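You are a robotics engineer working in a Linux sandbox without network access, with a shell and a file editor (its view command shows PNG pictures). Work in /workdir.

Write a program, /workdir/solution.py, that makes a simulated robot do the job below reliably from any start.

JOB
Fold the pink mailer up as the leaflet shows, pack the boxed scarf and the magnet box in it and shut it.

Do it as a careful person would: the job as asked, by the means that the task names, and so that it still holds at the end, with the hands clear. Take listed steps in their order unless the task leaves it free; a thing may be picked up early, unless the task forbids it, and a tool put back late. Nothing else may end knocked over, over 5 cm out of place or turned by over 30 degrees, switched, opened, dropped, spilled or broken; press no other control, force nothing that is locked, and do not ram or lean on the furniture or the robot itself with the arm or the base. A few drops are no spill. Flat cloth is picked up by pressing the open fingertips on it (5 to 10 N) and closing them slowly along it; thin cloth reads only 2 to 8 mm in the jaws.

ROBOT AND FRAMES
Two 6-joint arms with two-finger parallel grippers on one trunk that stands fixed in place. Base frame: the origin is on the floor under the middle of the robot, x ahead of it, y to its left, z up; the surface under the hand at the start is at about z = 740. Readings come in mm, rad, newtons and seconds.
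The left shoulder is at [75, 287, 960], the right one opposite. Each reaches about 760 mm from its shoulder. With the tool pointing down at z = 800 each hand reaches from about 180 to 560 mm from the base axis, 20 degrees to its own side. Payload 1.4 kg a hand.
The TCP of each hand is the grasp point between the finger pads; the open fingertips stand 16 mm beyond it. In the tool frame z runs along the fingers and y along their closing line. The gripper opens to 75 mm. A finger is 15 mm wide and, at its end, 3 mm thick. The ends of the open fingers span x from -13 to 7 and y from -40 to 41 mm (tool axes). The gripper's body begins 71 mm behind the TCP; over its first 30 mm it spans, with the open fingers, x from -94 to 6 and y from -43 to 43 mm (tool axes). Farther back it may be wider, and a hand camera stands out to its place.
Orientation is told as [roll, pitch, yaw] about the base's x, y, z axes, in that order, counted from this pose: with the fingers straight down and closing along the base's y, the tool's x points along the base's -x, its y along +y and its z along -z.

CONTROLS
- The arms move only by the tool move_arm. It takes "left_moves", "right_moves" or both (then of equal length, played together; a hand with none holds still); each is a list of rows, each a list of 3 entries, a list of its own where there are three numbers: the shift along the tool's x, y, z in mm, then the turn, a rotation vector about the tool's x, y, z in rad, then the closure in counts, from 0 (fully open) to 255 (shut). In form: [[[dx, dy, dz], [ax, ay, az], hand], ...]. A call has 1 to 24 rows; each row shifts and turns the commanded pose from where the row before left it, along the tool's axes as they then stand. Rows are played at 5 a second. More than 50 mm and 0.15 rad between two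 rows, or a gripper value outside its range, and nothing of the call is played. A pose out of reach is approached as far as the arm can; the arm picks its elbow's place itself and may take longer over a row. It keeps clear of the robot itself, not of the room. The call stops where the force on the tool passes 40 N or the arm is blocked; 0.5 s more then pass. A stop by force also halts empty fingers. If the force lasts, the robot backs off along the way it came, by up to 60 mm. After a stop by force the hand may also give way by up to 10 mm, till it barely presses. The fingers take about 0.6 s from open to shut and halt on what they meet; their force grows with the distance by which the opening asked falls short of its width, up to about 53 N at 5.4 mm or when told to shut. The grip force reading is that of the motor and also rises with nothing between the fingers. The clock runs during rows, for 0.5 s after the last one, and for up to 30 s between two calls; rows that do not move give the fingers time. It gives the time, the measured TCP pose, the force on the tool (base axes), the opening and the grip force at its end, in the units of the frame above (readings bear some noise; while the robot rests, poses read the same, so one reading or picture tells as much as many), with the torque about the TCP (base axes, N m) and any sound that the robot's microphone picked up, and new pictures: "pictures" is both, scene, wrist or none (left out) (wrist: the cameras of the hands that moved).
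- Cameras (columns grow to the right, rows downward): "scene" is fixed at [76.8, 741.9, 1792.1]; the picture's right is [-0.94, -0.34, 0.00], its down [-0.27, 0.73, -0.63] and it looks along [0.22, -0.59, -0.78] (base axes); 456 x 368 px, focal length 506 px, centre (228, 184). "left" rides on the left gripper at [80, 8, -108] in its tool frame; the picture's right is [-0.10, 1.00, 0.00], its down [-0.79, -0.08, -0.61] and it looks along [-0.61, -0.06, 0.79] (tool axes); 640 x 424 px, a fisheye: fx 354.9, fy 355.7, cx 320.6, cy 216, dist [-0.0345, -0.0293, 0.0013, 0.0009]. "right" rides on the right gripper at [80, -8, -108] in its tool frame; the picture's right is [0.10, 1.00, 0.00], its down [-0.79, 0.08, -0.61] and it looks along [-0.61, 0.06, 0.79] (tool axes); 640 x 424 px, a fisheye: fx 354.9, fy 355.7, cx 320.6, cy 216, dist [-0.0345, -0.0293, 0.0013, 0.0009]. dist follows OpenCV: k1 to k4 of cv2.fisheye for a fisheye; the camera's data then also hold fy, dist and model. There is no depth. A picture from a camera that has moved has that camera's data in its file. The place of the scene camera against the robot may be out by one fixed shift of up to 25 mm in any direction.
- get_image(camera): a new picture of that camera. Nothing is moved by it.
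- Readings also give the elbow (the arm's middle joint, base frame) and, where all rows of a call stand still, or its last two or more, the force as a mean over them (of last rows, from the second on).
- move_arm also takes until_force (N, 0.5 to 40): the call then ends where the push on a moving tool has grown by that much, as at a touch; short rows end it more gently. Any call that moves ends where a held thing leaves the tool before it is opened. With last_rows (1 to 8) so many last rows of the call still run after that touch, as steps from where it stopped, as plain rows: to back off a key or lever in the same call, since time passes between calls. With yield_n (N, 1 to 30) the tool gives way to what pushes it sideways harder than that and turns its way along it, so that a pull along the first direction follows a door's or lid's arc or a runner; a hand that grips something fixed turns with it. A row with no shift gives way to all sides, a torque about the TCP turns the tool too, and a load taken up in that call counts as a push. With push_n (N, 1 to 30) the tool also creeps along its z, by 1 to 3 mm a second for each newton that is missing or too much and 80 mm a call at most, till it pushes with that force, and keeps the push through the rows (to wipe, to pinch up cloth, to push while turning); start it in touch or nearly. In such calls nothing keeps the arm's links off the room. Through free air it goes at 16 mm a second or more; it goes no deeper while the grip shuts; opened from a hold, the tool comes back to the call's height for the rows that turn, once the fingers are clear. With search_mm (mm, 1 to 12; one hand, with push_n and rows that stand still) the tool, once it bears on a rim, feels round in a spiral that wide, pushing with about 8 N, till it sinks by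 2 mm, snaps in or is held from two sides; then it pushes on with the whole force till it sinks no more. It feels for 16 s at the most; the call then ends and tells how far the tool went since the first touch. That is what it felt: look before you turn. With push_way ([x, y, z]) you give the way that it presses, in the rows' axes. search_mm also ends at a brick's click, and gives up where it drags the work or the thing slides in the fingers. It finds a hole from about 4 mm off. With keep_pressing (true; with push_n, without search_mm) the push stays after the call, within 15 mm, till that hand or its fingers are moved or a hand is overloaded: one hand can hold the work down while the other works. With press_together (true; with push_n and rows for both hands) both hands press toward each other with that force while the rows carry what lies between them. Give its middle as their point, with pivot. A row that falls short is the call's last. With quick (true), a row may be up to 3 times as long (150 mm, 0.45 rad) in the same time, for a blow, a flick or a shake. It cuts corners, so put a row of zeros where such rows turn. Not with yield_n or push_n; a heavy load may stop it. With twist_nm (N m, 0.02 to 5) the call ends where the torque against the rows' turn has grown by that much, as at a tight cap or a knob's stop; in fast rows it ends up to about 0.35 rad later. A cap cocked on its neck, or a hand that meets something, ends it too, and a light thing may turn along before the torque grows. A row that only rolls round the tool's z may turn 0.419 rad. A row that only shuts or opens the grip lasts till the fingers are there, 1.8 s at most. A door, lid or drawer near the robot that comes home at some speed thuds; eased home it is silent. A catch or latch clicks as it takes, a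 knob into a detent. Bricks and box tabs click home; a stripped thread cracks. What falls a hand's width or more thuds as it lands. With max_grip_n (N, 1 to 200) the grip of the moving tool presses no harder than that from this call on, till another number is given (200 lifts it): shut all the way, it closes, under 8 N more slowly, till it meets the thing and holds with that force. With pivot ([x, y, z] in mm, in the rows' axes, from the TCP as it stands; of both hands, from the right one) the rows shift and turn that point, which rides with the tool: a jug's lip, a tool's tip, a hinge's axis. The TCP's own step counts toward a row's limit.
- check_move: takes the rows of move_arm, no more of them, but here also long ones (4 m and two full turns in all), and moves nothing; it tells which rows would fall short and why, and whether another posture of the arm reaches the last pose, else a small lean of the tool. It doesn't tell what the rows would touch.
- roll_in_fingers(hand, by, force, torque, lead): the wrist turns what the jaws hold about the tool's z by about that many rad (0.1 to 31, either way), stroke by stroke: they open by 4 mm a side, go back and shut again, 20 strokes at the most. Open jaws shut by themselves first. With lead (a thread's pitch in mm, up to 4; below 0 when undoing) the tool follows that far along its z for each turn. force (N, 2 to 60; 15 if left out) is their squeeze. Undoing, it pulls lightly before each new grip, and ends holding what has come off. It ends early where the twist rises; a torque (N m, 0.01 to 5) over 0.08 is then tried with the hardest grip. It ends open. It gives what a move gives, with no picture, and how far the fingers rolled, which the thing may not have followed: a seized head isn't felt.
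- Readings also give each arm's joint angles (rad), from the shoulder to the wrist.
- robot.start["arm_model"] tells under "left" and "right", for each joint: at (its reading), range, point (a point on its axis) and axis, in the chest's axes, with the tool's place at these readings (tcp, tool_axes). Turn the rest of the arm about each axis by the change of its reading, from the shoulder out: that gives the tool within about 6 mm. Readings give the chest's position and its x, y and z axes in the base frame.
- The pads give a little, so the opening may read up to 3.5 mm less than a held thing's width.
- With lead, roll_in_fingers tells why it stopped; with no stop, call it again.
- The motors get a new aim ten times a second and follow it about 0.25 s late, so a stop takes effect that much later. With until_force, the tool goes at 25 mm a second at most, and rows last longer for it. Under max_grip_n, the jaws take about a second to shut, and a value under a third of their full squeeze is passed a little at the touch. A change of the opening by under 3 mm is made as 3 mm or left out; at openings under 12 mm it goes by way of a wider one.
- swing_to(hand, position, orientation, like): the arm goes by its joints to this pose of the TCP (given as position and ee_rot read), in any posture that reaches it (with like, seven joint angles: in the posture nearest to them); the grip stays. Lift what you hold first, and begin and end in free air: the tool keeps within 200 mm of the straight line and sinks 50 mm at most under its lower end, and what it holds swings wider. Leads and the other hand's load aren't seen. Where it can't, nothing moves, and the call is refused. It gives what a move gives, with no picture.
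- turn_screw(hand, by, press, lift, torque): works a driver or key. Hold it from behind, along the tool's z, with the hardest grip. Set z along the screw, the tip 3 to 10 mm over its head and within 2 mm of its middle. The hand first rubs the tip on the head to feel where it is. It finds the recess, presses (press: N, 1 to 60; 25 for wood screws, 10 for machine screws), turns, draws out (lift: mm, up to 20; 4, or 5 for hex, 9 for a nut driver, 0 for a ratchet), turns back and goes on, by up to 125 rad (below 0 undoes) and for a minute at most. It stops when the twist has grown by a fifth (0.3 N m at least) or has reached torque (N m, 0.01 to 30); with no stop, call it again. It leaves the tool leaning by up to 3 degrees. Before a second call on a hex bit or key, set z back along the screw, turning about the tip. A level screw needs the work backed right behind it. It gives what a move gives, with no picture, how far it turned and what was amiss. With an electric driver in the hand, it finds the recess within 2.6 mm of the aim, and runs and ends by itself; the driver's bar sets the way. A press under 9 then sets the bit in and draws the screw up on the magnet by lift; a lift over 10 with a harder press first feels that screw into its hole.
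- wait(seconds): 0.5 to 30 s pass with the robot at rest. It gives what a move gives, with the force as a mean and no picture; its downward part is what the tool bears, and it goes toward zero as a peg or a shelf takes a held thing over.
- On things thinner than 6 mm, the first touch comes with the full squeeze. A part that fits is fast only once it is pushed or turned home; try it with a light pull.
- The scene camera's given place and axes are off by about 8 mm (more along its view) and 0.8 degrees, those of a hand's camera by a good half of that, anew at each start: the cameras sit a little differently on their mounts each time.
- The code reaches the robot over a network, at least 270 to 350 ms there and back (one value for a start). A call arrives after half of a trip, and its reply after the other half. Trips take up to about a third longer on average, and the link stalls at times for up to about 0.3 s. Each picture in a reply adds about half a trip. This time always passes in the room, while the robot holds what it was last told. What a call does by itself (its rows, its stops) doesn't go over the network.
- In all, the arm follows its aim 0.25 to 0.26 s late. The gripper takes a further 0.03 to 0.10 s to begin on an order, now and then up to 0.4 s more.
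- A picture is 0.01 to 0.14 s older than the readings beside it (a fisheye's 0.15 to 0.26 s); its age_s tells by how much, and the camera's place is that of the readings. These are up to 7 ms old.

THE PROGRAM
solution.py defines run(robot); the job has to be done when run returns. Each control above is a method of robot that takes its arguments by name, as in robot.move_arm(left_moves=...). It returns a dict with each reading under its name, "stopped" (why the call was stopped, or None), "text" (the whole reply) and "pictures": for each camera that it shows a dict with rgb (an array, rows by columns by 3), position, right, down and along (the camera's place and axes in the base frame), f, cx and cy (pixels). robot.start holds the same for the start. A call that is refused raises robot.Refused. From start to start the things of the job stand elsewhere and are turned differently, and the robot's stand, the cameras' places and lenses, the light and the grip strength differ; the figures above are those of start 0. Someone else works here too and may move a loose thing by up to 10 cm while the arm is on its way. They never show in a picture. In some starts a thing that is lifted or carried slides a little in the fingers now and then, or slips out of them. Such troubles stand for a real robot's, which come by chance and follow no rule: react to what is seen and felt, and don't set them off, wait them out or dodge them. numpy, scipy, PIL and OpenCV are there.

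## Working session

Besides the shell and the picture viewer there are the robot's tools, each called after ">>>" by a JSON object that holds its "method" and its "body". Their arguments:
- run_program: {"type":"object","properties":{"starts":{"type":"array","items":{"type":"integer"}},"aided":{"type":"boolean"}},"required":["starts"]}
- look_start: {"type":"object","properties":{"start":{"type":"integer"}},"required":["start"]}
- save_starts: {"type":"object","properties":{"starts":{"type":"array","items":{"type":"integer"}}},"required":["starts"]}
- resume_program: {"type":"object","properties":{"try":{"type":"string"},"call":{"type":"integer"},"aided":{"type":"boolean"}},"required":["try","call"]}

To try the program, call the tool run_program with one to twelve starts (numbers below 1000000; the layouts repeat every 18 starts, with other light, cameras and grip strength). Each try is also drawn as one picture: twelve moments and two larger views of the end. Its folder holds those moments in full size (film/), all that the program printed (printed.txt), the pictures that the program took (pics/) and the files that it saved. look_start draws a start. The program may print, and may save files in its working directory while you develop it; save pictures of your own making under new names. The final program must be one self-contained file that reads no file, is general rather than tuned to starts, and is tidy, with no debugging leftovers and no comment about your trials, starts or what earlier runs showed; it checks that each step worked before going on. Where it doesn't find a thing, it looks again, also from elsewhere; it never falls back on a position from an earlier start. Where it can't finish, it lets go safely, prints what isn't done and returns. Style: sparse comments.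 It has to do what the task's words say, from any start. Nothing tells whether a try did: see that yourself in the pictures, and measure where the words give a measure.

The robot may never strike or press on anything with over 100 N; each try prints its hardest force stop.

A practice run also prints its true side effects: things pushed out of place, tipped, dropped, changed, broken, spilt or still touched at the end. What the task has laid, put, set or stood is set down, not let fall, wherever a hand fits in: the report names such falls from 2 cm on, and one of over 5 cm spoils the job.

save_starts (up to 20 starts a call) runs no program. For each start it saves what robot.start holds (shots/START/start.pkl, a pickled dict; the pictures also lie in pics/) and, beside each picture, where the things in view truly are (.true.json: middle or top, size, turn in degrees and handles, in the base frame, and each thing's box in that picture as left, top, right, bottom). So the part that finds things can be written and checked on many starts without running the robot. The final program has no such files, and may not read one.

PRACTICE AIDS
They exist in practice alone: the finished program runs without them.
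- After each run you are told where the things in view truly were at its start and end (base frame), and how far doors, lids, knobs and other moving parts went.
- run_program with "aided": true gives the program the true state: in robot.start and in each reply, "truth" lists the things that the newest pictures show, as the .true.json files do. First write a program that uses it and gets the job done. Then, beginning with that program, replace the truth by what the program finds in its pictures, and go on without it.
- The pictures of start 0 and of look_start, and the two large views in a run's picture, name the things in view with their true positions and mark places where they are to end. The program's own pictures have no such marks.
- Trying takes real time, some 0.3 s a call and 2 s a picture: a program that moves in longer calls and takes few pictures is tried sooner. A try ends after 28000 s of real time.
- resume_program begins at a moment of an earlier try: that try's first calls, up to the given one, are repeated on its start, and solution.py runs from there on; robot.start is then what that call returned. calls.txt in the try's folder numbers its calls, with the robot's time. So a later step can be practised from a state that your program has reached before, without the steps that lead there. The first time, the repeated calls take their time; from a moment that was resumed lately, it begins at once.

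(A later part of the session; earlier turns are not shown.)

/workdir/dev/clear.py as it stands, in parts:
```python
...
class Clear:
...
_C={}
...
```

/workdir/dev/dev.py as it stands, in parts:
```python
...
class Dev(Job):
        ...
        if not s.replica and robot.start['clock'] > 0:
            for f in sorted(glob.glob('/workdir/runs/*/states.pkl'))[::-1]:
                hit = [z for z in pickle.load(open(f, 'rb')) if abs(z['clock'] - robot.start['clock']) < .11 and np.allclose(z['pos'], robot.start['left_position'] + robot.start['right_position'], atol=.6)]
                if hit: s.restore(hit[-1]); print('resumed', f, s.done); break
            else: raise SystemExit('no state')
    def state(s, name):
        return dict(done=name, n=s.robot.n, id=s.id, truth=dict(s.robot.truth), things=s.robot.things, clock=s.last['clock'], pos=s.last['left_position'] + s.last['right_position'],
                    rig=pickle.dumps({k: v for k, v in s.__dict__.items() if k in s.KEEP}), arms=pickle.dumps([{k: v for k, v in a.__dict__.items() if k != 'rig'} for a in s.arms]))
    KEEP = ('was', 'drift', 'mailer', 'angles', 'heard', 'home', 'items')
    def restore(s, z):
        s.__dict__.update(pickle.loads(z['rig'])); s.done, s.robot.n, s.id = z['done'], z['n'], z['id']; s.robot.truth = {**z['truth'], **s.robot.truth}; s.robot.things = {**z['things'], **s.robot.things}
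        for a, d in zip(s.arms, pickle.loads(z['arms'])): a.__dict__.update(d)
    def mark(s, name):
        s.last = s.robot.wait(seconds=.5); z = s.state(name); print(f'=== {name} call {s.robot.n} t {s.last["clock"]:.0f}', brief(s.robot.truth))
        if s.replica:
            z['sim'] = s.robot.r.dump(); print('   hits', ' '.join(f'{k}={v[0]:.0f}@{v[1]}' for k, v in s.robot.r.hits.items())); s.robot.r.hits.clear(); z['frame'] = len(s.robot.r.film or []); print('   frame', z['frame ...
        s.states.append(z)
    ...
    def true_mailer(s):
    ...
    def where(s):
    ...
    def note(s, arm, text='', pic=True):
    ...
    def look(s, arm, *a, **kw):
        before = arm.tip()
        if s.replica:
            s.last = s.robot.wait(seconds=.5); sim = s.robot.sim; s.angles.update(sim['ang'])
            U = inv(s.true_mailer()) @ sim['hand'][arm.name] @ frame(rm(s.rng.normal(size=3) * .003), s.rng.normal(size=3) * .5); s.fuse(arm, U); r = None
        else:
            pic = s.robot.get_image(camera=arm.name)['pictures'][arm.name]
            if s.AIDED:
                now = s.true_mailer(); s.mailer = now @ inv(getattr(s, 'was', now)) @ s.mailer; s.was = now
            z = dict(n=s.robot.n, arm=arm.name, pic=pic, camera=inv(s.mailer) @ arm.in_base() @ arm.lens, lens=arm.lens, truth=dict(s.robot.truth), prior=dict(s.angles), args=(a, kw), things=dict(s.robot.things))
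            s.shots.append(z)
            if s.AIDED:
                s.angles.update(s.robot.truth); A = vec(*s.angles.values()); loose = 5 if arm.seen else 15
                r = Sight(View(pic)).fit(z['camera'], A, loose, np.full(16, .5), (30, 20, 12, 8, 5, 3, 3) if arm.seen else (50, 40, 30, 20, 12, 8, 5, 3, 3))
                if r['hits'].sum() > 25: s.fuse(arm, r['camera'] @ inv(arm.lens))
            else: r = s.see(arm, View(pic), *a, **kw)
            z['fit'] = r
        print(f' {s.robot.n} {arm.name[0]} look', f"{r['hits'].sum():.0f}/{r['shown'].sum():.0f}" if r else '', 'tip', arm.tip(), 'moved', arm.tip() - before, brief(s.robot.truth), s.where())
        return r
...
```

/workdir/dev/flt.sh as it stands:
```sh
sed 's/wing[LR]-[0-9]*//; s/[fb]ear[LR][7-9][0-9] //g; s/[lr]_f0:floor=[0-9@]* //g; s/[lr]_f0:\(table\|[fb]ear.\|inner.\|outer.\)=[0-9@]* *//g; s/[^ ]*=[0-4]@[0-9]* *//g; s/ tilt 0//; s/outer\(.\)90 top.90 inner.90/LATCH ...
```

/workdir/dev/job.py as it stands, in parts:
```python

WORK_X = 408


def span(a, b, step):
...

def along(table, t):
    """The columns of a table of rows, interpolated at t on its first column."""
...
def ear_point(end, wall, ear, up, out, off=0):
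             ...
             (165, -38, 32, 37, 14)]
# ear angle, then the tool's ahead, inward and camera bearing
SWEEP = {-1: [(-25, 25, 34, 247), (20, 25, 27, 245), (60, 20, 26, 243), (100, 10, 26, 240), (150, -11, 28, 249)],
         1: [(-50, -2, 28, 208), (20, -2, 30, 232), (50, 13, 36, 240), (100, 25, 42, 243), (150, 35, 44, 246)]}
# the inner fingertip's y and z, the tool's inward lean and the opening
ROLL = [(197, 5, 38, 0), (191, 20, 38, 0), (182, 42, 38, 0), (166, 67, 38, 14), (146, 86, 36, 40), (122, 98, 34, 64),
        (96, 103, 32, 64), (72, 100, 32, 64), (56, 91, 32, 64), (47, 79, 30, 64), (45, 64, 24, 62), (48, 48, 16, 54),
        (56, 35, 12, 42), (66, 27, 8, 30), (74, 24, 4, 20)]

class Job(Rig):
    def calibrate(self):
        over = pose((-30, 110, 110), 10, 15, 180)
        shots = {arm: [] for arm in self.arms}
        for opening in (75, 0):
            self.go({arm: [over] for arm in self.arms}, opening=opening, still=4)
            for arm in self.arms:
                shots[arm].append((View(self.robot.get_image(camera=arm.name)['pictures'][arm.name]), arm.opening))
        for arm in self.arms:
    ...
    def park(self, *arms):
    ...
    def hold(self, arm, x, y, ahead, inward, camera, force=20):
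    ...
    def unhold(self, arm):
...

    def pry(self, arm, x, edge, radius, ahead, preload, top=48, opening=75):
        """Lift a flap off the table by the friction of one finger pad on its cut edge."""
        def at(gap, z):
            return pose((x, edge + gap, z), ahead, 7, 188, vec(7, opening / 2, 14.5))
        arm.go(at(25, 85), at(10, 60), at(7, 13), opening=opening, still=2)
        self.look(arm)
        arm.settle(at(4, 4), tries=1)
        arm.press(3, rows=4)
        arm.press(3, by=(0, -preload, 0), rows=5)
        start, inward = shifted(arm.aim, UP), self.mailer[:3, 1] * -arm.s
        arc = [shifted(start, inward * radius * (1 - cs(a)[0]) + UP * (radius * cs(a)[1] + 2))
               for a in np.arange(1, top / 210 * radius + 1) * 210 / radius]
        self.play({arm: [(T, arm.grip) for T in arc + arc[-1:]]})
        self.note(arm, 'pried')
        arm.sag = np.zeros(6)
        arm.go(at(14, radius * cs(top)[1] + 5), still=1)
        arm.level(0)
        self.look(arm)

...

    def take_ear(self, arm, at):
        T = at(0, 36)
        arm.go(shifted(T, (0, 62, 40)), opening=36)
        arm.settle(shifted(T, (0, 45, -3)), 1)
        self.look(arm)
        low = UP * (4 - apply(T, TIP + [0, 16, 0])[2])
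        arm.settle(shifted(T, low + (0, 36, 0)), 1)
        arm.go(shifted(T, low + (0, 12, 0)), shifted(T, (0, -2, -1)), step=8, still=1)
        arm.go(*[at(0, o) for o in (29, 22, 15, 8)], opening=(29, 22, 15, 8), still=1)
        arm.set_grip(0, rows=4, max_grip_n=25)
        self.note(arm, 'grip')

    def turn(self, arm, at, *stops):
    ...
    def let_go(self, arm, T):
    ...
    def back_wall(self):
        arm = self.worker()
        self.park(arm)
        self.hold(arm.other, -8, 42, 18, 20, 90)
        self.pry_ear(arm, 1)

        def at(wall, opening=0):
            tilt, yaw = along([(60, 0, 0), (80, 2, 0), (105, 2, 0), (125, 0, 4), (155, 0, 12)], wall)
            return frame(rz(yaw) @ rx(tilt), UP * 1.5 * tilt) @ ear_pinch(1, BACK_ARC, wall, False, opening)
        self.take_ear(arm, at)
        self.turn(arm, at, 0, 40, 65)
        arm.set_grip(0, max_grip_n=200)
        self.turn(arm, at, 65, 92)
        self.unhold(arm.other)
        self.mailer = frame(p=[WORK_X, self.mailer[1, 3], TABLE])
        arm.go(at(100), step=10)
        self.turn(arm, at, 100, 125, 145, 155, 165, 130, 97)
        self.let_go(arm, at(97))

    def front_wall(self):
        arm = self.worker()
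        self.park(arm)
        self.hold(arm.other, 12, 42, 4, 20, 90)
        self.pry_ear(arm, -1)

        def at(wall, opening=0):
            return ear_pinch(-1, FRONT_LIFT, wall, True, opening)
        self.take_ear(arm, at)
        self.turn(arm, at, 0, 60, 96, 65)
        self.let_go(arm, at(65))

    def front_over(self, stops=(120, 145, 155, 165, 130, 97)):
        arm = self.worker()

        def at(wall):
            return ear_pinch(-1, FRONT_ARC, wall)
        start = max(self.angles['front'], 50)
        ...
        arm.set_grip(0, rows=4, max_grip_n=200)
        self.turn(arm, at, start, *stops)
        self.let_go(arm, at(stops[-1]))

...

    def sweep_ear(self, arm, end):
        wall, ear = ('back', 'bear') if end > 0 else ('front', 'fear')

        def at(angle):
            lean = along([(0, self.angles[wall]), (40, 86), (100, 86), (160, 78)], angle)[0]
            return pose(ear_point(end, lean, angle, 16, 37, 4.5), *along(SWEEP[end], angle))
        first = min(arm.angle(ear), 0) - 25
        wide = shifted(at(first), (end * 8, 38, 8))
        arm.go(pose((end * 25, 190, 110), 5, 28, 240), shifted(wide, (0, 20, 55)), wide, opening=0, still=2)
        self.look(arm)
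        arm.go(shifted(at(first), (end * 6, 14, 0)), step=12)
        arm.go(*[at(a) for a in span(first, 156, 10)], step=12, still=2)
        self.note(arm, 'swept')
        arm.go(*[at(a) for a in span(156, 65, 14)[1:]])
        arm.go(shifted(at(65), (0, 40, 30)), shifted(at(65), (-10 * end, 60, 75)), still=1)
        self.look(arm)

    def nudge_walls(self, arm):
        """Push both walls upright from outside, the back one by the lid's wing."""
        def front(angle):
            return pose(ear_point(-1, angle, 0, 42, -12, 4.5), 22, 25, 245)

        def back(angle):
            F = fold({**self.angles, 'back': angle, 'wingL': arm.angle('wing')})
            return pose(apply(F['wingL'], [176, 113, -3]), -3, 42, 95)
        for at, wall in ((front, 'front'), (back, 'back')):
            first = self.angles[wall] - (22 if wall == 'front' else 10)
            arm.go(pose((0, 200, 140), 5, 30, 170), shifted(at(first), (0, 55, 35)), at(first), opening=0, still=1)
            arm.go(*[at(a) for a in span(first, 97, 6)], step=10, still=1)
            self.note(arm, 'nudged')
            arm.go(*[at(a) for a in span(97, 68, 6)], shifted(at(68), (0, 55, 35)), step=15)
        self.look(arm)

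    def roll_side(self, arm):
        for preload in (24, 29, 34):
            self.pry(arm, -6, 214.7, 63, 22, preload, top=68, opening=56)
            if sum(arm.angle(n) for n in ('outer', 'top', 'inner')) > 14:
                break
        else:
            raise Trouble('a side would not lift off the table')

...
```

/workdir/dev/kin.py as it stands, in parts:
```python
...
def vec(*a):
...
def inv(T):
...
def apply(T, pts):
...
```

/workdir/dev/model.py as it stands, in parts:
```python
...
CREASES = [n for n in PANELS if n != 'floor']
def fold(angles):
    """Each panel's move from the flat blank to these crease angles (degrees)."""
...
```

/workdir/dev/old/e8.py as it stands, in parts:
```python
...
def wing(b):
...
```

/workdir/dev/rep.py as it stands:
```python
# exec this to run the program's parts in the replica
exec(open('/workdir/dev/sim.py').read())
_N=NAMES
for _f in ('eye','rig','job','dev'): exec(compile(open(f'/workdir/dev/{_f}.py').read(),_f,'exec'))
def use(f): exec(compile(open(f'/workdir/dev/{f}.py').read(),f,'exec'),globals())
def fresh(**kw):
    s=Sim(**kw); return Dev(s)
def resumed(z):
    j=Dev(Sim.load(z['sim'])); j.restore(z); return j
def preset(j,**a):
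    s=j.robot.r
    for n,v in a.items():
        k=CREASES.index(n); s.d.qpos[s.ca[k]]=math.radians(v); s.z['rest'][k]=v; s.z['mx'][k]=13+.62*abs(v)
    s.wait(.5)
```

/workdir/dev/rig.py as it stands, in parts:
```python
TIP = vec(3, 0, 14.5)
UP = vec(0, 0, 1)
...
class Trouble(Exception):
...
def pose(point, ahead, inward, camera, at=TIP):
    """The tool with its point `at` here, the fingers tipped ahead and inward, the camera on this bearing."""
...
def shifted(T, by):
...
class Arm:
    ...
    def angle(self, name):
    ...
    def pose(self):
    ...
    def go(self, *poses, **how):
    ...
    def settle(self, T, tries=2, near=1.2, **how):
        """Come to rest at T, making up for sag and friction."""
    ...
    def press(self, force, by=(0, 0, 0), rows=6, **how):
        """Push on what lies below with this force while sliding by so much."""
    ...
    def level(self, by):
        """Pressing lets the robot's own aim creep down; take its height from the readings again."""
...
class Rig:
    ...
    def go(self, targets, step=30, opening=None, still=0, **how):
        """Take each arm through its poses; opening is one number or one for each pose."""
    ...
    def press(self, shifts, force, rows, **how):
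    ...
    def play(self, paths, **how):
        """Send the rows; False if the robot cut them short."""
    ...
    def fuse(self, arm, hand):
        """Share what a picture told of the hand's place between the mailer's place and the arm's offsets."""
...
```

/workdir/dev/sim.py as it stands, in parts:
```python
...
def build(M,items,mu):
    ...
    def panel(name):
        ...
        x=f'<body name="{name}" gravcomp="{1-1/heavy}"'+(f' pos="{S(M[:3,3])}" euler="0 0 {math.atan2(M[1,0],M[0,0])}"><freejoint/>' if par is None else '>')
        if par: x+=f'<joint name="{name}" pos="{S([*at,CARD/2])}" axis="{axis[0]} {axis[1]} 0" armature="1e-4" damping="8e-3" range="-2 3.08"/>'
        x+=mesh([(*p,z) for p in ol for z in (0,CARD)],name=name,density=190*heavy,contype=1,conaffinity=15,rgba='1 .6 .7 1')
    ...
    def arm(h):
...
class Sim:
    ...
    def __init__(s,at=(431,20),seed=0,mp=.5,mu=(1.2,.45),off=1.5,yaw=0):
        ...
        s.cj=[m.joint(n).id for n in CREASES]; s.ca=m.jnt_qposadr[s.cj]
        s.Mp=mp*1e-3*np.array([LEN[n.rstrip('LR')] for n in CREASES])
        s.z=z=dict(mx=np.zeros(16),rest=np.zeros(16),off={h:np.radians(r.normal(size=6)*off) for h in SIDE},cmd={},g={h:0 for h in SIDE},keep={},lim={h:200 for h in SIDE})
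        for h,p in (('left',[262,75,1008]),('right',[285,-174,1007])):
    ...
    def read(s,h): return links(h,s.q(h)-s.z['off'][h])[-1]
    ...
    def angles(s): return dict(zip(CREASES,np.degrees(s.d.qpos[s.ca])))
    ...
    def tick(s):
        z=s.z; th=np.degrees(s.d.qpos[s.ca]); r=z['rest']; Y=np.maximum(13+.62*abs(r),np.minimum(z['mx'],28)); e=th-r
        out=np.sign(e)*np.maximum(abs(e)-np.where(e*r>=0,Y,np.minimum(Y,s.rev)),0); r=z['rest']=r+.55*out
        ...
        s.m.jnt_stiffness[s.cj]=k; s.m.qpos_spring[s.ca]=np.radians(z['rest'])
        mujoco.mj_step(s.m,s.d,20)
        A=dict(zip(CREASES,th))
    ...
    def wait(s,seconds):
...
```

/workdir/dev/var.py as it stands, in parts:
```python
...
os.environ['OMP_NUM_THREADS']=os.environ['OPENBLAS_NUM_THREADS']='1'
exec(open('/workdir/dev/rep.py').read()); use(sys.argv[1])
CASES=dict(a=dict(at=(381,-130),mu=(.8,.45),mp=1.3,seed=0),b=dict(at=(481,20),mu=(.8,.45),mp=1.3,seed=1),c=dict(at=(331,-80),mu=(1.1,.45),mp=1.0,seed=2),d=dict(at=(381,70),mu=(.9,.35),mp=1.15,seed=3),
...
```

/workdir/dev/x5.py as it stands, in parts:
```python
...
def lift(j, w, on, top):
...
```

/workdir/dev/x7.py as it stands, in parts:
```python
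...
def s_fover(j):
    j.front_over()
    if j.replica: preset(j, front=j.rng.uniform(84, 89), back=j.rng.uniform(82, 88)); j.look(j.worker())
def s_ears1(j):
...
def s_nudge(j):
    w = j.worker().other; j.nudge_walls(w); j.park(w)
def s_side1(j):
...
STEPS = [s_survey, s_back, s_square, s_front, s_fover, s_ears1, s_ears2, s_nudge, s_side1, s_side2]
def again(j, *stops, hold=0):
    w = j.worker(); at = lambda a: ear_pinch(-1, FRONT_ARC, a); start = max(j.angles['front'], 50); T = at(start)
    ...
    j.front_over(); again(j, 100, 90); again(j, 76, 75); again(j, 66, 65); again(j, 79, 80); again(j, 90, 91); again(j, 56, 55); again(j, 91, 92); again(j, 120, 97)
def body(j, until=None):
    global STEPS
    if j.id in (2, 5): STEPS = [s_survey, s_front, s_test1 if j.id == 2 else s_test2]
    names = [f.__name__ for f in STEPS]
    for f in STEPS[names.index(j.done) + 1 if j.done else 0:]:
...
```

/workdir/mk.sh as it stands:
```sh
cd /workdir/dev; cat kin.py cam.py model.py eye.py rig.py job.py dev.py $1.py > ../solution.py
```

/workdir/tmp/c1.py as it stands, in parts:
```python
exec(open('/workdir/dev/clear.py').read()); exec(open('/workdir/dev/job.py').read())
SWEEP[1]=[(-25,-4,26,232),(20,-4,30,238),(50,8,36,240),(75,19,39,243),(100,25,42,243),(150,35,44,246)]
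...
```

```bash
cd /workdir; python - <<'E'
p='dev/sim.py'; s=open(p).read()
old=s[s.index("        z=s.z; th=np.degrees"):s.index("        mujoco.mj_step(s.m,s.d,20)")]
new='''        z=s.z; th=np.degrees(s.d.qpos[s.ca]); r=z['rest']; Y=np.maximum(13+.77*abs(r),np.minimum(z['mx'],28)); e=th-r
        out=np.sign(e)*np.maximum(abs(e)-np.where(e*r>=0,Y,np.minimum(Y,s.rev)),0); r=z['rest']=r+.55*out
        z['mx']=np.maximum(z['mx'],13+.77*abs(r)); M=s.Mp*np.interp(z['mx'],[13,16,19,24,32,48,75],[.8,1.05,1.12,1.05,.95,.95,1.05])
        s.m.jnt_stiffness[s.cj]=M*.9/np.radians(z['mx']); s.m.qpos_spring[s.ca]=np.radians(z['rest']); s.m.dof_frictionloss[s.m.jnt_dofadr[s.cj]]=M*.1
'''
s=s.replace(old,new).replace("rev=30","rev=45")
s=s.replace('''armature="1e-4" damping="8e-3" range="-2 3.08"/>''','''armature="1e-4" damping="8e-3" range="-2 3.08" frictionloss=".01" solimpfriction="0.999 0.9999 0.001" solreffriction="0.003 1"/>''')
s=s.replace("for n in CREASES])\n        s.z=z","for n in CREASES])*r.uniform(.96,1.04,16)\n        s.z=z")
open(p,'w').write(s)
p='dev/rep.py'; s=open(p).read()
s=s.replace("def preset(j,**a):","def preset(j,rest=None,**a):").replace("s.z['rest'][k]=v; s.z['mx'][k]=13+.62*abs(v)","s.z['rest'][k]=u=v if rest is None else rest; s.z['mx'][k]=13+.77*abs(u)")
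open(p,'w').write(s)
p='dev/x7.py'; s=open(p).read()
s=s.replace("preset(j, front=j.rng.uniform(84, 89), back=j.rng.uniform(82, 88))","preset(j, 80, front=87); preset(j, 76, back=68)")
open(p,'w').write(s)
p='dev/dev.py'; s=open(p).read()
s=s.replace("""            if s.AIDED:
                now = s.true_mailer(); s.mailer = now @ inv(getattr(s, 'was', now)) @ s.mailer; s.was = now
""","""            if s.AIDED: s.mailer = s.true_mailer() @ getattr(s, 'bias', np.eye(4))
""").replace("""s.fuse(arm, r['camera'] @ inv(arm.lens))
""","""s.fuse(arm, r['camera'] @ inv(arm.lens)); s.bias = inv(s.true_mailer()) @ s.mailer
""").replace("KEEP = ('was',","KEEP = ('bias',")
open(p,'w').write(s)
E
time SHOW='===|swept' python dev/var.py x7 - s_ears2 abcd | sh dev/flt.sh
```

```text
a === s_back call 47 t 69 back75 bearL-8  bearR-25
a === s_square call 49 t 72 back75 lid2 bearL-8  bearR-25
a === s_fover call 98 t 148 front86 back75 lid2 fearL-7 bearL-10  fearR-31 bearR-19
a  112 f595 l swept tip [-31.5  55.7  17.6] o 0 F [-8.0, 8.9, 2.8] front85 back76 lid2 fearL150 bearL-10  fearR-31 bearR-21 M [ 401. -141.] -1
a  119 f644 l swept tip [37.8 56.1 18. ] o 0 F [-5.8, 7.9, 6.3] front83 back79 lid2 bearL152  fearR-31 bearR-21 M [ 401. -141.] -1
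a  138 f769 r swept tip [-35.4  58.5  19.7] o 0 F [-4.9, -2.4, 3.2] front82 back77 lid2  fearR153 bearR-21 M [ 403. -141.] -0
a  146 f820 r swept tip [36.  55.9 21.3] o 0 F [-6.0, -3.6, 6.8] front82 back77 lid2  bearR146 M [ 403. -142.] -0
a === s_ears2 call 151 t 245 front82 back77 lid2  bearR83
b === s_back call 64 t 90 back76 lid2 bearL-28 bearR-12 
b === s_square call 82 t 112 back76 lid2 bearL-24 bearR-12 
b === s_fover call 134 t 193 front86 back77 lid3 fearL-32 bearL-22 fearR-7 bearR-13 
b  148 f732 r swept tip [-33.5  57.1  15.3] o 0 F [-7.8, -5.9, 3.1] front85 back77 lid3 fearL-32 bearL-23 fearR151 bearR-13  M [413.  27.] -2
b  155 f781 r swept tip [35.6 56.4 17. ] o 0 F [-6.0, -6.3, 7.1] front82 back79 lid3 fearL-32 bearL-23 bearR152  M [413.  27.] -2
b  173 f904 l swept tip [-34.2  60.3  20.2] o 0 F [-8.0, 4.5, 2.9] front83 back77 lid2 fearL150 bearL-24  M [415.  28.] -3
b  181 f956 l swept tip [36.5 57.9 21.3] o 0 F [-6.4, 5.3, 6.8] front82 back77 lid2 bearL142  M [415.  28.] -3
b === s_ears2 call 186 t 289 front82 back76 lid2 
c === s_back call 47 t 70 back79 bearL-12  bearR-32
c === s_square call 49 t 73 back79 bearL-12  bearR-32
c === s_fover call 99 t 151 front86 back79 fearL-6 bearL-15  fearR-33 bearR-25
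c  113 f603 l swept tip [-32.7  54.8  18.3] o 0 F [-7.3, 7.3, 3.2] front86 back78 fearL156 bearL-15  fearR-33 bearR-25 M [406. -93.] 8
c  120 f652 l swept tip [38.4 56.6 17.7] o 0 F [-5.0, 7.1, 6.7] front83 back80 bearL149  fearR-33 bearR-25 M [407. -93.] 8
c  138 f775 r swept tip [-37.2  58.8  19.2] o 0 F [-5.6, -3.0, 2.8] front83 back78  fearR154 bearR-25 M [408. -94.] 8
c  146 f826 r swept tip [35.8 56.8 20.8] o 0 F [-6.0, -3.9, 6.1] front82 back77  bearR147 M [408. -94.] 8
c === s_ears2 call 151 t 246 front82 back77  bearR83
d === s_back call 46 t 68 back77 bearL-30 bearR-10 
d === s_square call 63 t 88 back77 bearL-27 bearR-10 
d === s_fover call 113 t 166 front86 back77 fearL-33 bearL-24 fearR-7 bearR-13 
d  127 f648 r swept tip [-32.5  55.4  17.9] o 0 F [-7.5, -6.9, 3.2] front85 back78 fearL-32 bearL-25 fearR156 bearR-13  M [417.  76.] -5
d  134 f697 r swept tip [37.2 56.  18.1] o 0 F [-5.6, -6.8, 6.7] front82 back80 fearL-32 bearL-25 bearR151  M [418.  76.] -5
d  152 f821 l swept tip [-34.1  57.7  20.1] o 0 F [-6.6, 3.1, 2.7] front81 back78 fearL158 bearL-25  M [422.  79.] -6
d  160 f873 l swept tip [37.5 55.5 21.5] o 0 F [-6.7, 4.2, 6.2] front80 back77 bearL149  M [422.  79.] -6
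d === s_ears2 call 165 t 263 front80 back76 
real	1m46.588s
user	3m15.452s
sys	0m0.396s
```

```bash
cd /workdir; python - <<'E'
p='dev/job.py'; s=open(p).read()
a=s.index("    def pry(self"); b=s.index("    def take_ear")
s=s[:a]+'''    def pry(self, arm, x, edge, lift, ahead, preload, opening=75):
        """Lift a flap off the table by the friction of one finger pad on its cut edge; lift has rows of up, inward."""
        def at(gap, z):
            return pose((x, edge + gap, z), ahead, 7, 188, vec(7, opening / 2, 14.5))
        arm.go(at(25, 85), at(10, 60), at(7, 13), opening=opening, still=2)
        self.look(arm)
        arm.settle(at(4, 4), tries=1)
        arm.press(3, rows=4)
        arm.press(3, by=(0, -preload, 0), rows=5)
        inward, top = self.mailer[:3, 1] * -arm.s, lift[-1][0]
        path = [shifted(arm.aim, inward * along(lift, up)[0] + UP * up) for up in span(6, top, 3.5)]
        self.play({arm: [(T, arm.grip) for T in path + path[-1:]]})
        self.note(arm, 'pried')
        arm.sag = np.zeros(6)
        arm.go(at(14, top + 2), still=1)
        arm.level(0)
        self.look(arm)

    def pry_ear(self, arm, end):
        for preload in (20, 26, 32):
            self.pry(arm, end * 80, 134.5, EAR_LIFT, 18 if end > 0 else 5, preload)
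            if arm.angle('bear' if end > 0 else 'fear') > 10:
                return
        raise Trouble('an ear would not lift off the table')

'''+s[b:]
s=s.replace("# ear angle, then the tool's","EAR_LIFT = [(6, 0), (14, 1), (24, 5), (32, 9.5), (38, 15)]\nSIDE_LIFT = [(6, 0), (14, 0), (34, -2), (48, 2), (58, 8)]\n# ear angle, then the tool's")
a=s.index("ROLL = ["); b=s.index("class Job")
s=s[:a]+'''ROLL = [(199, 4, 38, 0), (192, 20, 38, 0), (181, 41, 38, 0), (163, 63, 38, 14), (141, 79, 36, 40), (119, 89, 34, 64),
        (96, 94, 32, 64), (76, 91, 32, 64), (62, 83, 32, 64), (53, 71, 30, 64), (50, 57, 24, 62), (53, 44, 16, 54),
        (60, 32, 12, 42), (69, 25, 8, 30), (77, 22, 4, 19)]


'''+s[b:]
s=s.replace("        self.turn(arm, at, 100, 125, 145, 155, 165, 130, 97)\n","        self.turn(arm, at, 100, 140, 162)\n        self.robot.wait(seconds=10)\n        self.turn(arm, at, 162, 97)\n")
s=s.replace("self.hold(arm.other, 12, 42, 4, 20, 90)","self.hold(arm.other, 22, 42, 12, 20, 90)")
s=s.replace("def front_over(self, stops=(120, 145, 155, 165, 130, 97)):","def front_over(self):")
s=s.replace("""        self.turn(arm, at, start, *stops)
        self.let_go(arm, at(stops[-1]))""","""        self.turn(arm, at, start, 120, 157)
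        self.robot.wait(seconds=10)
        self.turn(arm, at, 157, 97)
        self.let_go(arm, at(97))""")
a=s.index("    def sweep_ear")
s=s[:a]+'''    def sweep_ear(self, arm, end):
        wall, ear = ('back', 'bear') if end > 0 else ('front', 'fear')

        def at(angle):
            lean = along([(0, self.angles[wall]), (40, 86), (100, 86), (160, 78)], angle)[0]
            return pose(ear_point(end, lean, angle, 19, 32, 4.5), *along(SWEEP[end], angle))
        for _ in range(3):
            if self.angles[wall] < 76:
                self.nudge(arm, end)
            first = min(arm.angle(ear), 0) - 30
            wide = shifted(at(first), (end * 8, 42, 8))
            arm.go(pose((end * 25, 190, 110), 5, 28, 240), shifted(wide, (0, 20, 55)), wide, opening=0, still=2)
            self.look(arm)
            arm.settle(shifted(at(first), (end * 6, 26, 0)), tries=1, near=3)
            stops = (first, 20, 60, 110, 158) if FINE else (first, 158)
            for a, b in zip(stops, stops[1:]):
                arm.go(*[at(t) for t in span(a, b, 10)], step=12, still=2 if b < 150 else 10)
                self.note(arm, f'swept {b}')
            arm.go(*[at(a) for a in span(158, 60, 14)[1:]])
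            arm.go(shifted(at(60), (0, 45, 30)), shifted(at(60), (-10 * end, 65, 75)), still=1)
            self.look(arm)
            if arm.angle(ear) > 66:
                return
        raise Trouble('an ear would not stay folded in')

    def nudge(self, arm, end):
        """Push a wall upright from outside, the back one by the lid's wing."""
        def at(angle):
            if end < 0:
                return pose(ear_point(-1, angle, 0, 42, -12, 4.5), 22, 25, 245)
            F = fold({**self.angles, 'back': angle, 'wingL': arm.angle('wing')})
            return pose(apply(F['wingL'], [176, 113, -3]), -3, 42, 95)
        first = self.angles['back'] - 10 if end > 0 else self.angles['front'] - 22
        arm.go(pose((0, 200, 140), 5, 30, 170), shifted(at(first), (0, 55, 35)), at(first), opening=0, still=1)
        arm.go(*[at(a) for a in span(first, 97, 6)], step=10, still=1)
        self.note(arm, 'nudged')
        arm.go(*[at(a) for a in span(97, 68, 6)], shifted(at(68), (0, 55, 35)), step=15)
        arm.go(pose((0, 190, 120), 5, 30, 170), still=1)
        self.look(arm)

    def roll_side(self, arm):
        for preload in (24, 29, 34):
            self.pry(arm, -6, 214.7, SIDE_LIFT, 22, preload, opening=56)
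            if 2 * arm.angle('outer') + arm.angle('top') + arm.angle('inner') > 8:
                break
        else:
            raise Trouble('a side would not lift off the table')

        def at(y, z, inward=38, opening=0):
            return pose((-13, y, z), 27, inward, 180, TIP - [0, opening / 2, 0])
        arm.go(at(238, 60, 25), at(232, 14), opening=0, still=2)
        self.look(arm)
        arm.settle(at(222, 3), 1)
        for part_ in (ROLL[:6], ROLL[6:8], ROLL[8:10], ROLL[10:12], ROLL[12:14], ROLL[14:]):
            arm.go(*[at(*row) for row in part_], opening=[row[3] for row in part_], step=10, still=1)
            self.note(arm, 'roll ' + self.heard)
        self.unhold(arm.other)
        arm.go(at(78, 22, -1, 16), opening=16, still=1)
        self.note(arm, 'lean ' + self.heard)
        for grip in (8, 20):
            arm.go(at(82, 22, -1, 8), opening=0, still=4, max_grip_n=grip)
            self.note(arm, 'pinch ' + self.heard)
            if 'click' in self.heard:
                break
        arm.go(at(70, 25, 0, 30), opening=30, still=2, max_grip_n=200)
        self.note(arm, 'open')
        if arm.angle('top') < 80:
            raise Trouble('a side did not latch')
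        arm.go(at(70, 80, 0, 30), at(90, 110, 10, 30), still=1)
        self.look(arm)
        self.heard = ''
'''
s=s.replace("WORK_X = 408\n","WORK_X = 408\nFINE = False\n")
open(p,'w').write(s)
p='dev/x7.py'; s=open(p).read()
s=s.replace("j.nudge_walls(w); j.park(w)","[j.nudge(w, e) for e, n in ((-1, 'front'), (1, 'back')) if j.angles[n] < 83]; j.park(w)")
a=s.index("def again"); b=s.index("def body")
s=s[:a]+s[b:]
s=s.replace("""    global STEPS
    if j.id in (2, 5): STEPS = [s_survey, s_front, s_test1 if j.id == 2 else s_test2]
""","""    global FINE, SIDE_LIFT
    FINE = j.id in (0, 9)
    if j.id in (7, 13, 9): SIDE_LIFT = [(6, 0), (14, 0), (34, -7), (48, -5), (58, 2)]
""")
open(p,'w').write(s)
E
time SHOW='===|hits|!|pried.*outer' python dev/var.py x7 - s_side2 abcd | sh dev/flt.sh
```

```text
a === s_back call 45 t 68 back74 bearL-8  bearR-24
a    hits l_f2:wingL=19@154
a === s_square call 47 t 71 back74 bearL-8  bearR-24
a    hits GAP fing-1_2-fing1_2=14@298 GAP fing-1_2-rail=11@301 l_f1:fearL=25@351 
a === s_fover call 94 t 146 front87 back74 fearL-4 bearL-8  fearR-29 bearR-18
a    hits r_rail:front=25@464
a === s_ears2 call 162 t 287 front80 back75  bearR84
a === s_nudge call 174 t 314 front88 back81  bearR84
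a    hits r_f0:front=7@1038 
a  181 f1162 r pried tip [  2.2 170.5  60.1] o 56.1 F [-1.5, -5.4, -4.6] front87 back81  outerR12 topR16 innerR15 M [ 403. -149.] 2
a  190 f1203 r pried tip [  2.1 168.9  59.4] o 56.1 F [-1.6, -6.1, -4.0] front87 back81  outerR9 topR19 innerR18 M [ 403. -149.] 2
a  199 f1244 r pried tip [  2.5 163.2  59.7] o 56.1 F [-1.4, -5.6, -3.8] front87 back81  outerR9 topR24 innerR20 M [ 403. -149.] 2
a === TROUBLE a side did not latch ['roll_side'] front87 back82  outerR90 topR89 innerR90
a    hits GAP fing-1_2-fing1_1=30@1290 GAP fing-1_2-fing1_2=27@1292 GAP fing-1_2-rail=22@1298 GAP fing1_2-rail=38@1303 
b === s_back call 62 t 89 back75 bearL-26 bearR-13 
b    hits r_f2:wingR=16@219
b === s_square call 80 t 111 back75 bearL-22 bearR-11 
b    hits GAP fing-1_2-fing1_2=10@428 r_f0:front=9@416 
b === s_fover call 130 t 190 front87 back75 fearL-30 bearL-19 fearR-5 bearR-11 
b === s_ears2 call 188 t 301 front80 back79 
b === s_nudge call 200 t 327 front88 back81 lid2 
b    hits l_f0:front=5@1044 
b  207 f1165 l pried tip [  1.4 172.   58.3] o 56.1 F [-1.7, 6.4, -4.2] front88 back81 lid2 outerL10 topL17 innerL15  M [409.  31.] -2
b  216 f1206 l pried tip [  2.1 169.5  57.4] o 56.1 F [-1.6, 6.6, -3.9] front87 back80 outerL9 topL19 innerL17  M [409.  30.] -2
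b  225 f1247 l pried tip [  1.9 164.9  57.8] o 56.1 F [-1.8, 6.3, -3.6] front87 back79 outerL8 topL24 innerL19  M [409.  30.] -2
b === TROUBLE a side did not latch ['roll_side'] front86 back79 outerL88 topL64 innerL92 
b    hits GAP fing-1_1-fing1_2=29@1295 GAP fing-1_2-fing1_2=30@1296 GAP rail-fing1_2=25@1301 
c === s_back call 45 t 69 back79 bearL-13  bearR-30
c    hits l_f2:wingL=23@191
c === s_square call 47 t 72 back79 bearL-13  bearR-30
c    hits GAP fing-1_2-fing1_2=12@304 GAP fing-1_2-rail=11@306 
c === s_fover call 94 t 147 front86 back77 fearL-8 bearL-13  fearR-32 bearR-22
c    hits r_rail:front=25@468 
c === s_ears2 call 149 t 254 front81 back75  bearR88
c === s_nudge call 161 t 281 front88 back81  bearR88
c    hits r_f0:front=8@906 
c  168 f1029 r pried tip [  2.3 168.5  62. ] o 56.0 F [-0.3, -4.2, -4.2] front88 back81  outerR12 topR17 innerR16 M [411. -95.] 13
c  177 f1070 r pried tip [  0.9 164.8  61.2] o 56.1 F [-0.7, -4.6, -3.8] front87 back81  outerR9 topR22 innerR21 M [411. -95.] 13
c  186 f1111 r pried tip [  0.9 157.9  61.4] o 56.0 F [-0.8, -4.1, -3.9] front87 back81  outerR10 topR25 innerR23 M [411. -95.] 13
c === TROUBLE a side did not latch ['roll_side'] front87 back82  LATCHR
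c    hits GAP fing-1_2-fing1_1=28@1157 GAP fing-1_2-fing1_2=24@1159 GAP fing-1_2-rail=19@1164 GAP fing1_2-rail=38@1170 
d === s_back call 44 t 67 back77 bearL-28 bearR-11 
d    hits r_f2:wingR=17@191
d === s_square call 46 t 70 back77 bearL-28 bearR-11 
d    hits GAP fing-1_2-fing1_2=15@296 GAP rail-fing1_2=11@300 r_f1:fearR=16@351 
d === s_fover call 94 t 146 front86 back76 fearL-31 bearL-20 fearR-8 bearR-11 
d    hits l_rail:front=28@463
d === s_ears2 call 150 t 254 front78 back75 
d    hits l_f1:bearL=6@819 
d === s_nudge call 162 t 281 front88 back81 
d    hits l_f0:front=6@903 
d  169 f1026 l pried tip [  2.4 171.8  60.1] o 56.1 F [-0.7, 5.1, -4.2] front88 back80 outerL12 topL17 innerL15  M [408.  85.] -10
d  178 f1067 l pried tip [  2.5 167.9  60. ] o 56.1 F [-0.6, 5.4, -3.8] front87 back80 outerL10 topL20 innerL19  M [408.  84.] -10
d  187 f1108 l pried tip [  2.7 161.9  59.7] o 56.1 F [-0.6, 5.1, -3.7] front87 back79 outerL10 topL24 innerL20  M [409.  84.] -10
d === TROUBLE a side did not latch ['roll_side'] front87 back80 outerL87 topL68 innerL89 
d    hits GAP fing-1_1-fing1_2=31@1154 GAP fing-1_2-fing1_2=27@1156 GAP rail-fing1_2=22@1162 
real	2m16.244s
user	4m20.471s
sys	0m0.300s
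```

```bash
cd /workdir; grep -n -e leant -e 'by force' -e 'would meet' -e 'out of reach' runs/019*/out.txt | cut -c1-200; cat > tmp/c1.py <<'E'
exec(open('/workdir/dev/clear.py').read()); exec(open('/workdir/dev/job.py').read())
for P in [(12,42,4,20,90),(4,50,8,21,90),(14,50,6,25,90),(14,52,5,26,80),(16,56,6,25,75),(12,50,4,25,70)]:
  print(P)
  for at in [(409,27,-2),(409,80,-10),(409,130,5)]:
    C=_C.setdefault(at,Clear(at[:2],at[2],margin=45))
    T=pose((P[0],P[1],3),*P[2:])
    o={}
    for f in (90,105,120,135,150):
        for k,v in C(dict(back=86,front=f),T,skip=(('f0',''),('f1','floor'),('f1','table'),('f2','floor'),('f2','table')))[1].items(): o[k]=min(o.get(k,99),v)
    print('   ',at,' '.join(f'{k}={v:.0f}' for k,v in sorted(o.items(),key=lambda t:t[1])[:9]))
E
python tmp/c1.py
```

```text
runs/019_start0/out.txt:31:   ! 98 the right forearm leant on something, up to 17 N
runs/019_start0/out.txt:33:   ! 100 the right forearm leant on something, up to 6 N
runs/019_start1/out.txt:26:   ! 83 the left forearm leant on something, up to 12 N
runs/019_start1/out.txt:28:   ! 85 the left forearm leant on something, up to 8 N
runs/019_start7/out.txt:30:   ! 98 the right forearm leant on something, up to 11 N
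runs/019_start9/out.txt:23:   ! 67 the left forearm leant on something, up to 14 N
runs/019_start9/out.txt:25:   ! 69 the left forearm leant on something, up to 14 N
(12, 42, 4, 20, 90)
    (409, 27, -2) w2:tuck=1 f1:front=4 rail:lid=6 f2:front=8 rail:wingL=8 rail:front=11 w2:lid=14 rail:back=15 f2:fearL=21
    (409, 80, -10) w2:tuck=-4 f1:front=4 rail:lid=6 f2:front=8 rail:wingL=8 w2:lid=8 rail:front=11 rail:back=15 f2:fearL=21
    (409, 130, 5) w2:tuck=-1 f1:front=4 rail:lid=6 f2:front=8 rail:wingL=8 rail:front=11 w2:lid=11 rail:back=15 f2:fearL=21
(4, 50, 8, 21, 90)
    (409, 27, -2) f1:front=-5 f2:front=1 rail:front=5 f2:fearL=8 rail:fearL=11 f1:fearL=15 w2:tuck=23 motor:front=44
    (409, 80, -10) f1:front=-5 f2:front=1 rail:front=5 f2:fearL=8 rail:fearL=11 f1:fearL=15 w2:tuck=17 motor:front=44
    (409, 130, 5) f1:front=-5 f2:front=1 rail:front=5 f2:fearL=8 rail:fearL=11 f1:fearL=15 w2:tuck=20 motor:front=44
(14, 50, 6, 25, 90)
    (409, 27, -2) w2:tuck=5 rail:wingL=6 rail:front=6 f2:front=6 rail:lid=7 rail:fearL=8 f2:fearL=10 f1:front=12 rail:bearL=16
    (409, 80, -10) w2:tuck=0 rail:wingL=6 rail:front=6 f2:front=6 rail:lid=7 rail:fearL=8 f2:fearL=10 f1:front=12 rail:bearL=16
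    (409, 130, 5) w2:tuck=2 rail:wingL=6 rail:front=6 f2:front=6 rail:lid=7 rail:fearL=8 f2:fearL=10 f1:front=12 rail:bearL=16
(14, 52, 5, 26, 80)
    (409, 27, -2) f1:front=5 rail:wingL=6 rail:lid=6 rail:front=7 f2:front=8 f2:fearL=9 w2:tuck=10 rail:fearL=12 rail:back=16
    (409, 80, -10) f1:front=5 rail:wingL=6 rail:lid=6 w2:tuck=7 rail:front=7 f2:front=8 f2:fearL=9 rail:fearL=12 rail:back=16
    (409, 130, 5) f1:front=5 rail:wingL=6 rail:lid=6 rail:front=7 f2:front=8 w2:tuck=8 f2:fearL=9 rail:fearL=12 rail:back=16
(16, 56, 6, 25, 75)
    (409, 27, -2) f1:front=5 rail:wingL=6 rail:lid=6 rail:fearL=7 rail:front=8 f2:front=9 f2:fearL=11 w2:tuck=16 motor:lid=40
    (409, 80, -10) f1:front=5 rail:wingL=6 rail:lid=6 rail:fearL=7 rail:front=8 f2:front=9 f2:fearL=11 w2:tuck=12 motor:lid=40
    (409, 130, 5) f1:front=5 rail:wingL=6 rail:lid=6 rail:fearL=7 rail:front=8 f2:front=9 f2:fearL=11 w2:tuck=13 motor:lid=40
(12, 50, 4, 25, 70)
    (409, 27, -2) f1:front=-1 rail:fearL=7 f2:front=7 rail:front=7 f2:fearL=10 w2:tuck=17 motor:front=42
    (409, 80, -10) f1:front=-1 rail:fearL=7 f2:front=7 rail:front=7 f2:fearL=10 w2:tuck=13 motor:front=42
    (409, 130, 5) f1:front=-1 rail:fearL=7 f2:front=7 rail:front=7 f2:fearL=10 w2:tuck=15 motor:front=42
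```

```bash
cd /workdir; grep -e ' roll' -e lean -e pinch -e open tmp/b.txt | sed 's/wing[LR]-*[0-9]* //g; s/[fb]ear[LR][0-9]* //g' | cut -c1-170; sed -i 's/13+.77\*abs/10+.8*abs/g; s/\[13,16,19,24,32,48,75\],\[.8,1.05,1.12,1.05,.95,.95,1.05\]/[10,13,16,22,32,48,75],[.7,1.0,1.12,1.05,.93,.95,1.05]/' dev/sim.py dev/rep.py; sed -i 's/self.hold(arm.other, 22, 42, 12, 20, 90)/self.hold(arm.other, 14, 52, 5, 25, 76)/' dev/job.py; python - <<'E'
p='/workdir/dev/job.py'; s=open(p).read()
s=s.replace("""        self.note(arm, 'open')
        if arm""","""        self.look(arm)
        if arm""")
open(p,'w').write(s)
E
```

```text
 232 f1279 l roll  tip [-10.8 145.8  71.2] o 64.1 F [9.2, 4.5, -0.6] front87 back78 outerL62 topL16 innerL11 M [411.  28.] -2 tilt 0
 233 f1286 l roll  tip [-12.  102.7  76.4] o 64.1 F [0.8, 4.0, 7.0] front87 back77 outerL90 topL16 innerL11 M [411.  28.] -2 tilt 0
 234 f1291 l roll  tip [-12.1  81.   57.9] o 64.1 F [1.3, 5.2, 9.2] front87 back78 outerL90 topL63 innerL16 M [411.  28.] -2 tilt 0
 235 f1295 l roll  tip [-10.8  72.1  41.6] o 54.2 F [-7.9, 5.5, 6.5] front87 back78 outerL90 topL76 innerL44 M [411.  28.] -2 tilt 0
 236 f1298 l roll  tip [-9.8 73.1 28. ] o 30.1 F [-7.3, 3.8, 5.8] front87 back78 outerL87 topL73 innerL79 M [411.  29.] -2 tilt 0
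 237 f1300 l roll  tip [-9.9 77.4 25.8] o 19.4 F [-7.7, 4.8, 8.0] front87 back78 outerL88 topL71 innerL96 M [411.  29.] -2 tilt 0
 241 f1321 l lean  tip [-10.2  78.5  24.4] o 16.2 F [-6.5, 5.7, 4.3] front87 back78 outerL88 topL70 innerL101 M [411.  28.] -2 tilt 0
 242 f1326 l pinch  tip [-11.   81.2  23.7] o 9.6 F [-5.2, 4.2, 4.5] front87 back79 outerL89 topL70 innerL110 M [411.  28.] -1 tilt 0
 243 f1331 l pinch  tip [-11.   81.4  23.7] o 9.3 F [-4.8, 3.6, 4.5] front86 back79 outerL89 topL69 innerL111 M [411.  28.] -1 tilt 0
 244 f1334 l open tip [-11.4  81.6  24. ] o 30.1 F [5.8, -5.6, -2.8] front86 back79 outerL88 topL64 innerL92 M [410.  37.] -2 tilt 0
```

```bash
cd /workdir; sed -i 's/preset(j, 80, front=87); preset(j, 76, back=68)/preset(j, 83, front=88); preset(j, 84, back=80)/' dev/x7.py; time SHOW='===|hits|!|pried.*outer' python dev/var.py x7 s_square s_side2 abcd | sh dev/flt.sh; sh mk.sh x7
```

```text
a    hits GAP fing-1_2-fing-1_2=28@73 l_f1:fearL=22@123 
a === s_fover call 95 t 148 front88 back80 fearL-6 bearL-8  fearR-29 bearR-19
a === s_ears2 call 152 t 257 front82 back80  bearR88
a === s_nudge call 164 t 283 front91 back91  bearR88
a    hits r_f0:front=9@678 
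a  171 f799 r pried tip [  2.3 170.2  61.6] o 56.1 F [-1.5, -5.9, -4.7] front91 back91  outerR13 topR16 innerR13 M [ 405. -145.] 0
a  180 f840 r pried tip [  1.9 169.   60.3] o 56.1 F [-1.6, -6.1, -4.1] front90 back91  outerR11 topR21 innerR14 M [ 405. -145.] 0
a  189 f881 r pried tip [  2.1 161.8  61.1] o 56.1 F [-1.5, -5.4, -4.1] front90 back91  outerR11 topR23 innerR20 M [ 405. -145.] 0
a === s_side1 call 212 t 350 front90 back90  LATCHR
a    hits GAP fing-1_2-fing1_1=30@927 GAP fing-1_2-fing1_2=27@930 GAP fing-1_2-rail=21@935 GAP fing1_2-rail=37@940 
a  225 f1048 l pried tip [  2.9 172.9  59.4] o 56.1 F [-0.7, 7.1, -3.4] front90 back89 outerL14 topL13 innerL13  LATCHR M [ 405. -144.] 0
a  234 f1089 l pried tip [  2.9 167.9  60.2] o 56.1 F [-1.1, 7.1, -2.8] front90 back89 outerL17 topL13 innerL14  LATCHR M [ 406. -145.] 0
a === s_side2 call 257 t 414 front89 back88 LATCHL  LATCHR
a    hits l_f1:innerL=5@1113 GAP fing-1_1-fing1_2=29@1137 GAP fing-1_2-fing1_2=28@1138 GAP rail-fing1_2=23@1145 GAP rail-fing-1_2=34@1148
b    hits r_f0:front=9@62 GAP fing1_2-fing1_2=27@75 r_f1:fearR=10@123 
b === s_fover call 130 t 190 front88 back80 fearL-30 bearL-21 fearR-7 bearR-11 
b === s_ears2 call 186 t 299 front82 back85 
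b === s_nudge call 193 t 313 front91 back84 
b    hits l_f0:front=5@685
b  200 f755 l pried tip [  1.9 172.2  57.4] o 56.1 F [-1.5, 7.0, -4.2] front91 back84 outerL12 topL16 innerL12  M [411.  26.] 0
b  209 f796 l pried tip [  1.7 169.9  57.5] o 56.1 F [-1.8, 7.0, -3.7] front91 back83 outerL9 topL22 innerL14  M [411.  26.] 0
b  218 f837 l pried tip [  3.6 163.5  57.7] o 56.1 F [-1.9, 6.0, -3.8] front90 back83 outerL8 topL25 innerL19  M [412.  26.] 0
b === s_side1 call 241 t 379 front90 back83 LATCHL 
b    hits GAP fing-1_1-fing1_2=29@885 GAP fing-1_2-fing1_2=29@886 GAP rail-fing1_2=24@891 
b  254 f1005 r pried tip [  2.5 172.8  58.5] o 56.1 F [-1.0, -6.3, -4.3] front90 back83 LATCHL outerR14 topR13 innerR12  M [412.  27.] 0
b  263 f1046 r pried tip [  2.8 169.2  58.2] o 56.1 F [-1.3, -6.3, -3.9] front90 back83 LATCHL outerR17 topR14 innerR12  M [413.  27.] 0
b === s_side2 call 286 t 443 front88 back83 LATCHL LATCHR 
b    hits GAP fing-1_2-fing1_1=33@1093 GAP fing-1_2-fing1_2=29@1096 GAP fing-1_2-rail=23@1103 
c    hits GAP fing-1_2-fing-1_2=27@73 
c === s_fover call 95 t 149 front88 back80 fearL-5 bearL-12  fearR-33 bearR-23
c === s_ears2 call 148 t 254 front82 back86  bearR88
c === s_nudge call 155 t 268 front92 back86  bearR87
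c    hits r_f0:front=5@670
c  162 f739 r pried tip [  1.2 169.3  62.2] o 56.0 F [-0.5, -4.3, -4.5] front91 back86  outerR12 topR19 innerR15 M [409. -96.] 9
c  171 f780 r pried tip [  0.9 163.6  61.6] o 56.0 F [-0.8, -4.3, -4.3] front91 back86  outerR10 topR22 innerR20 M [409. -96.] 9
c === s_side1 call 194 t 322 front90 back86  LATCHR
c    hits GAP fing-1_2-fing1_1=29@826 GAP fing-1_2-fing1_2=26@828 GAP fing-1_2-rail=21@834 GAP fing1_2-rail=39@839 
c  207 f947 l pried tip [  2.5 171.6  59.4] o 56.1 F [-1.4, 5.8, -3.8] front90 back86 outerL11 topL19 innerL13  LATCHR M [409. -94.] 9
c  216 f988 l pried tip [  2.  165.2  60.1] o 56.1 F [-1.5, 5.2, -3.8] front90 back86 outerL13 topL22 innerL14  LATCHR M [410. -94.] 9
c === s_side2 call 239 t 386 front90 back86 LATCHL  LATCHR
c    hits GAP fing-1_1-fing1_2=32@1035 GAP fing-1_2-fing1_2=29@1037 GAP rail-fing1_2=22@1044 GAP rail-fing-1_2=34@1047 
d    hits GAP fing1_2-fing1_2=27@73 
d === s_fover call 94 t 146 front88 back80 fearL-14 bearL-22 fearR-9 bearR-11 
d    hits l_rail:fearL=24@236
d === s_ears2 call 151 t 256 front82 back83 
d === s_nudge call 163 t 282 front91 back91 
d    hits l_f0:front=5@679 
d  170 f800 l pried tip [  1.6 172.   60.5] o 56.1 F [-0.9, 5.6, -4.3] front91 back90 outerL12 topL18 innerL13  M [407.  81.] -8
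d  179 f841 l pried tip [  2.2 168.   60.9] o 56.1 F [-0.6, 5.4, -4.1] front91 back90 outerL11 topL21 innerL14  M [407.  80.] -8
d  188 f882 l pried tip [  2.5 162.   61.4] o 56.1 F [-0.5, 4.9, -4.1] front90 back89 outerL11 topL23 innerL20  M [407.  80.] -8
d === s_side1 call 211 t 349 front90 back88 LATCHL 
d    hits GAP fing-1_1-fing1_2=31@929 GAP fing-1_2-fing1_2=27@931 GAP rail-fing1_2=23@937 GAP rail-fing-1_2=29@940
d  224 f1050 r pried tip [  2.6 171.2  59.6] o 56.1 F [-1.3, -6.2, -4.1] front90 back88 LATCHL outerR13 topR15 innerR13  M [407.  77.] -8
d  233 f1091 r pried tip [  1.6 166.6  60. ] o 56.1 F [-1.4, -6.0, -3.7] front90 back88 LATCHL outerR14 topR18 innerR14  M [408.  78.] -8
d    ! 240 stopped in row 3 (right) by force
d === s_side2 call 256 t 412 front89 back87 LATCHL LATCHR 
d    hits GAP fing-1_2-fing1_1=30@1135 GAP fing-1_2-fing1_2=30@1136 GAP fing-1_2-rail=21@1143 
real	1m39.254s
user	3m7.931s
sys	0m0.137s
```

```bash
cd /workdir; sed -i "s/+ arm.angle('inner') > 8:/+ arm.angle('inner') > 6:/" dev/job.py; sh mk.sh x7
```

```text
(no output)
```

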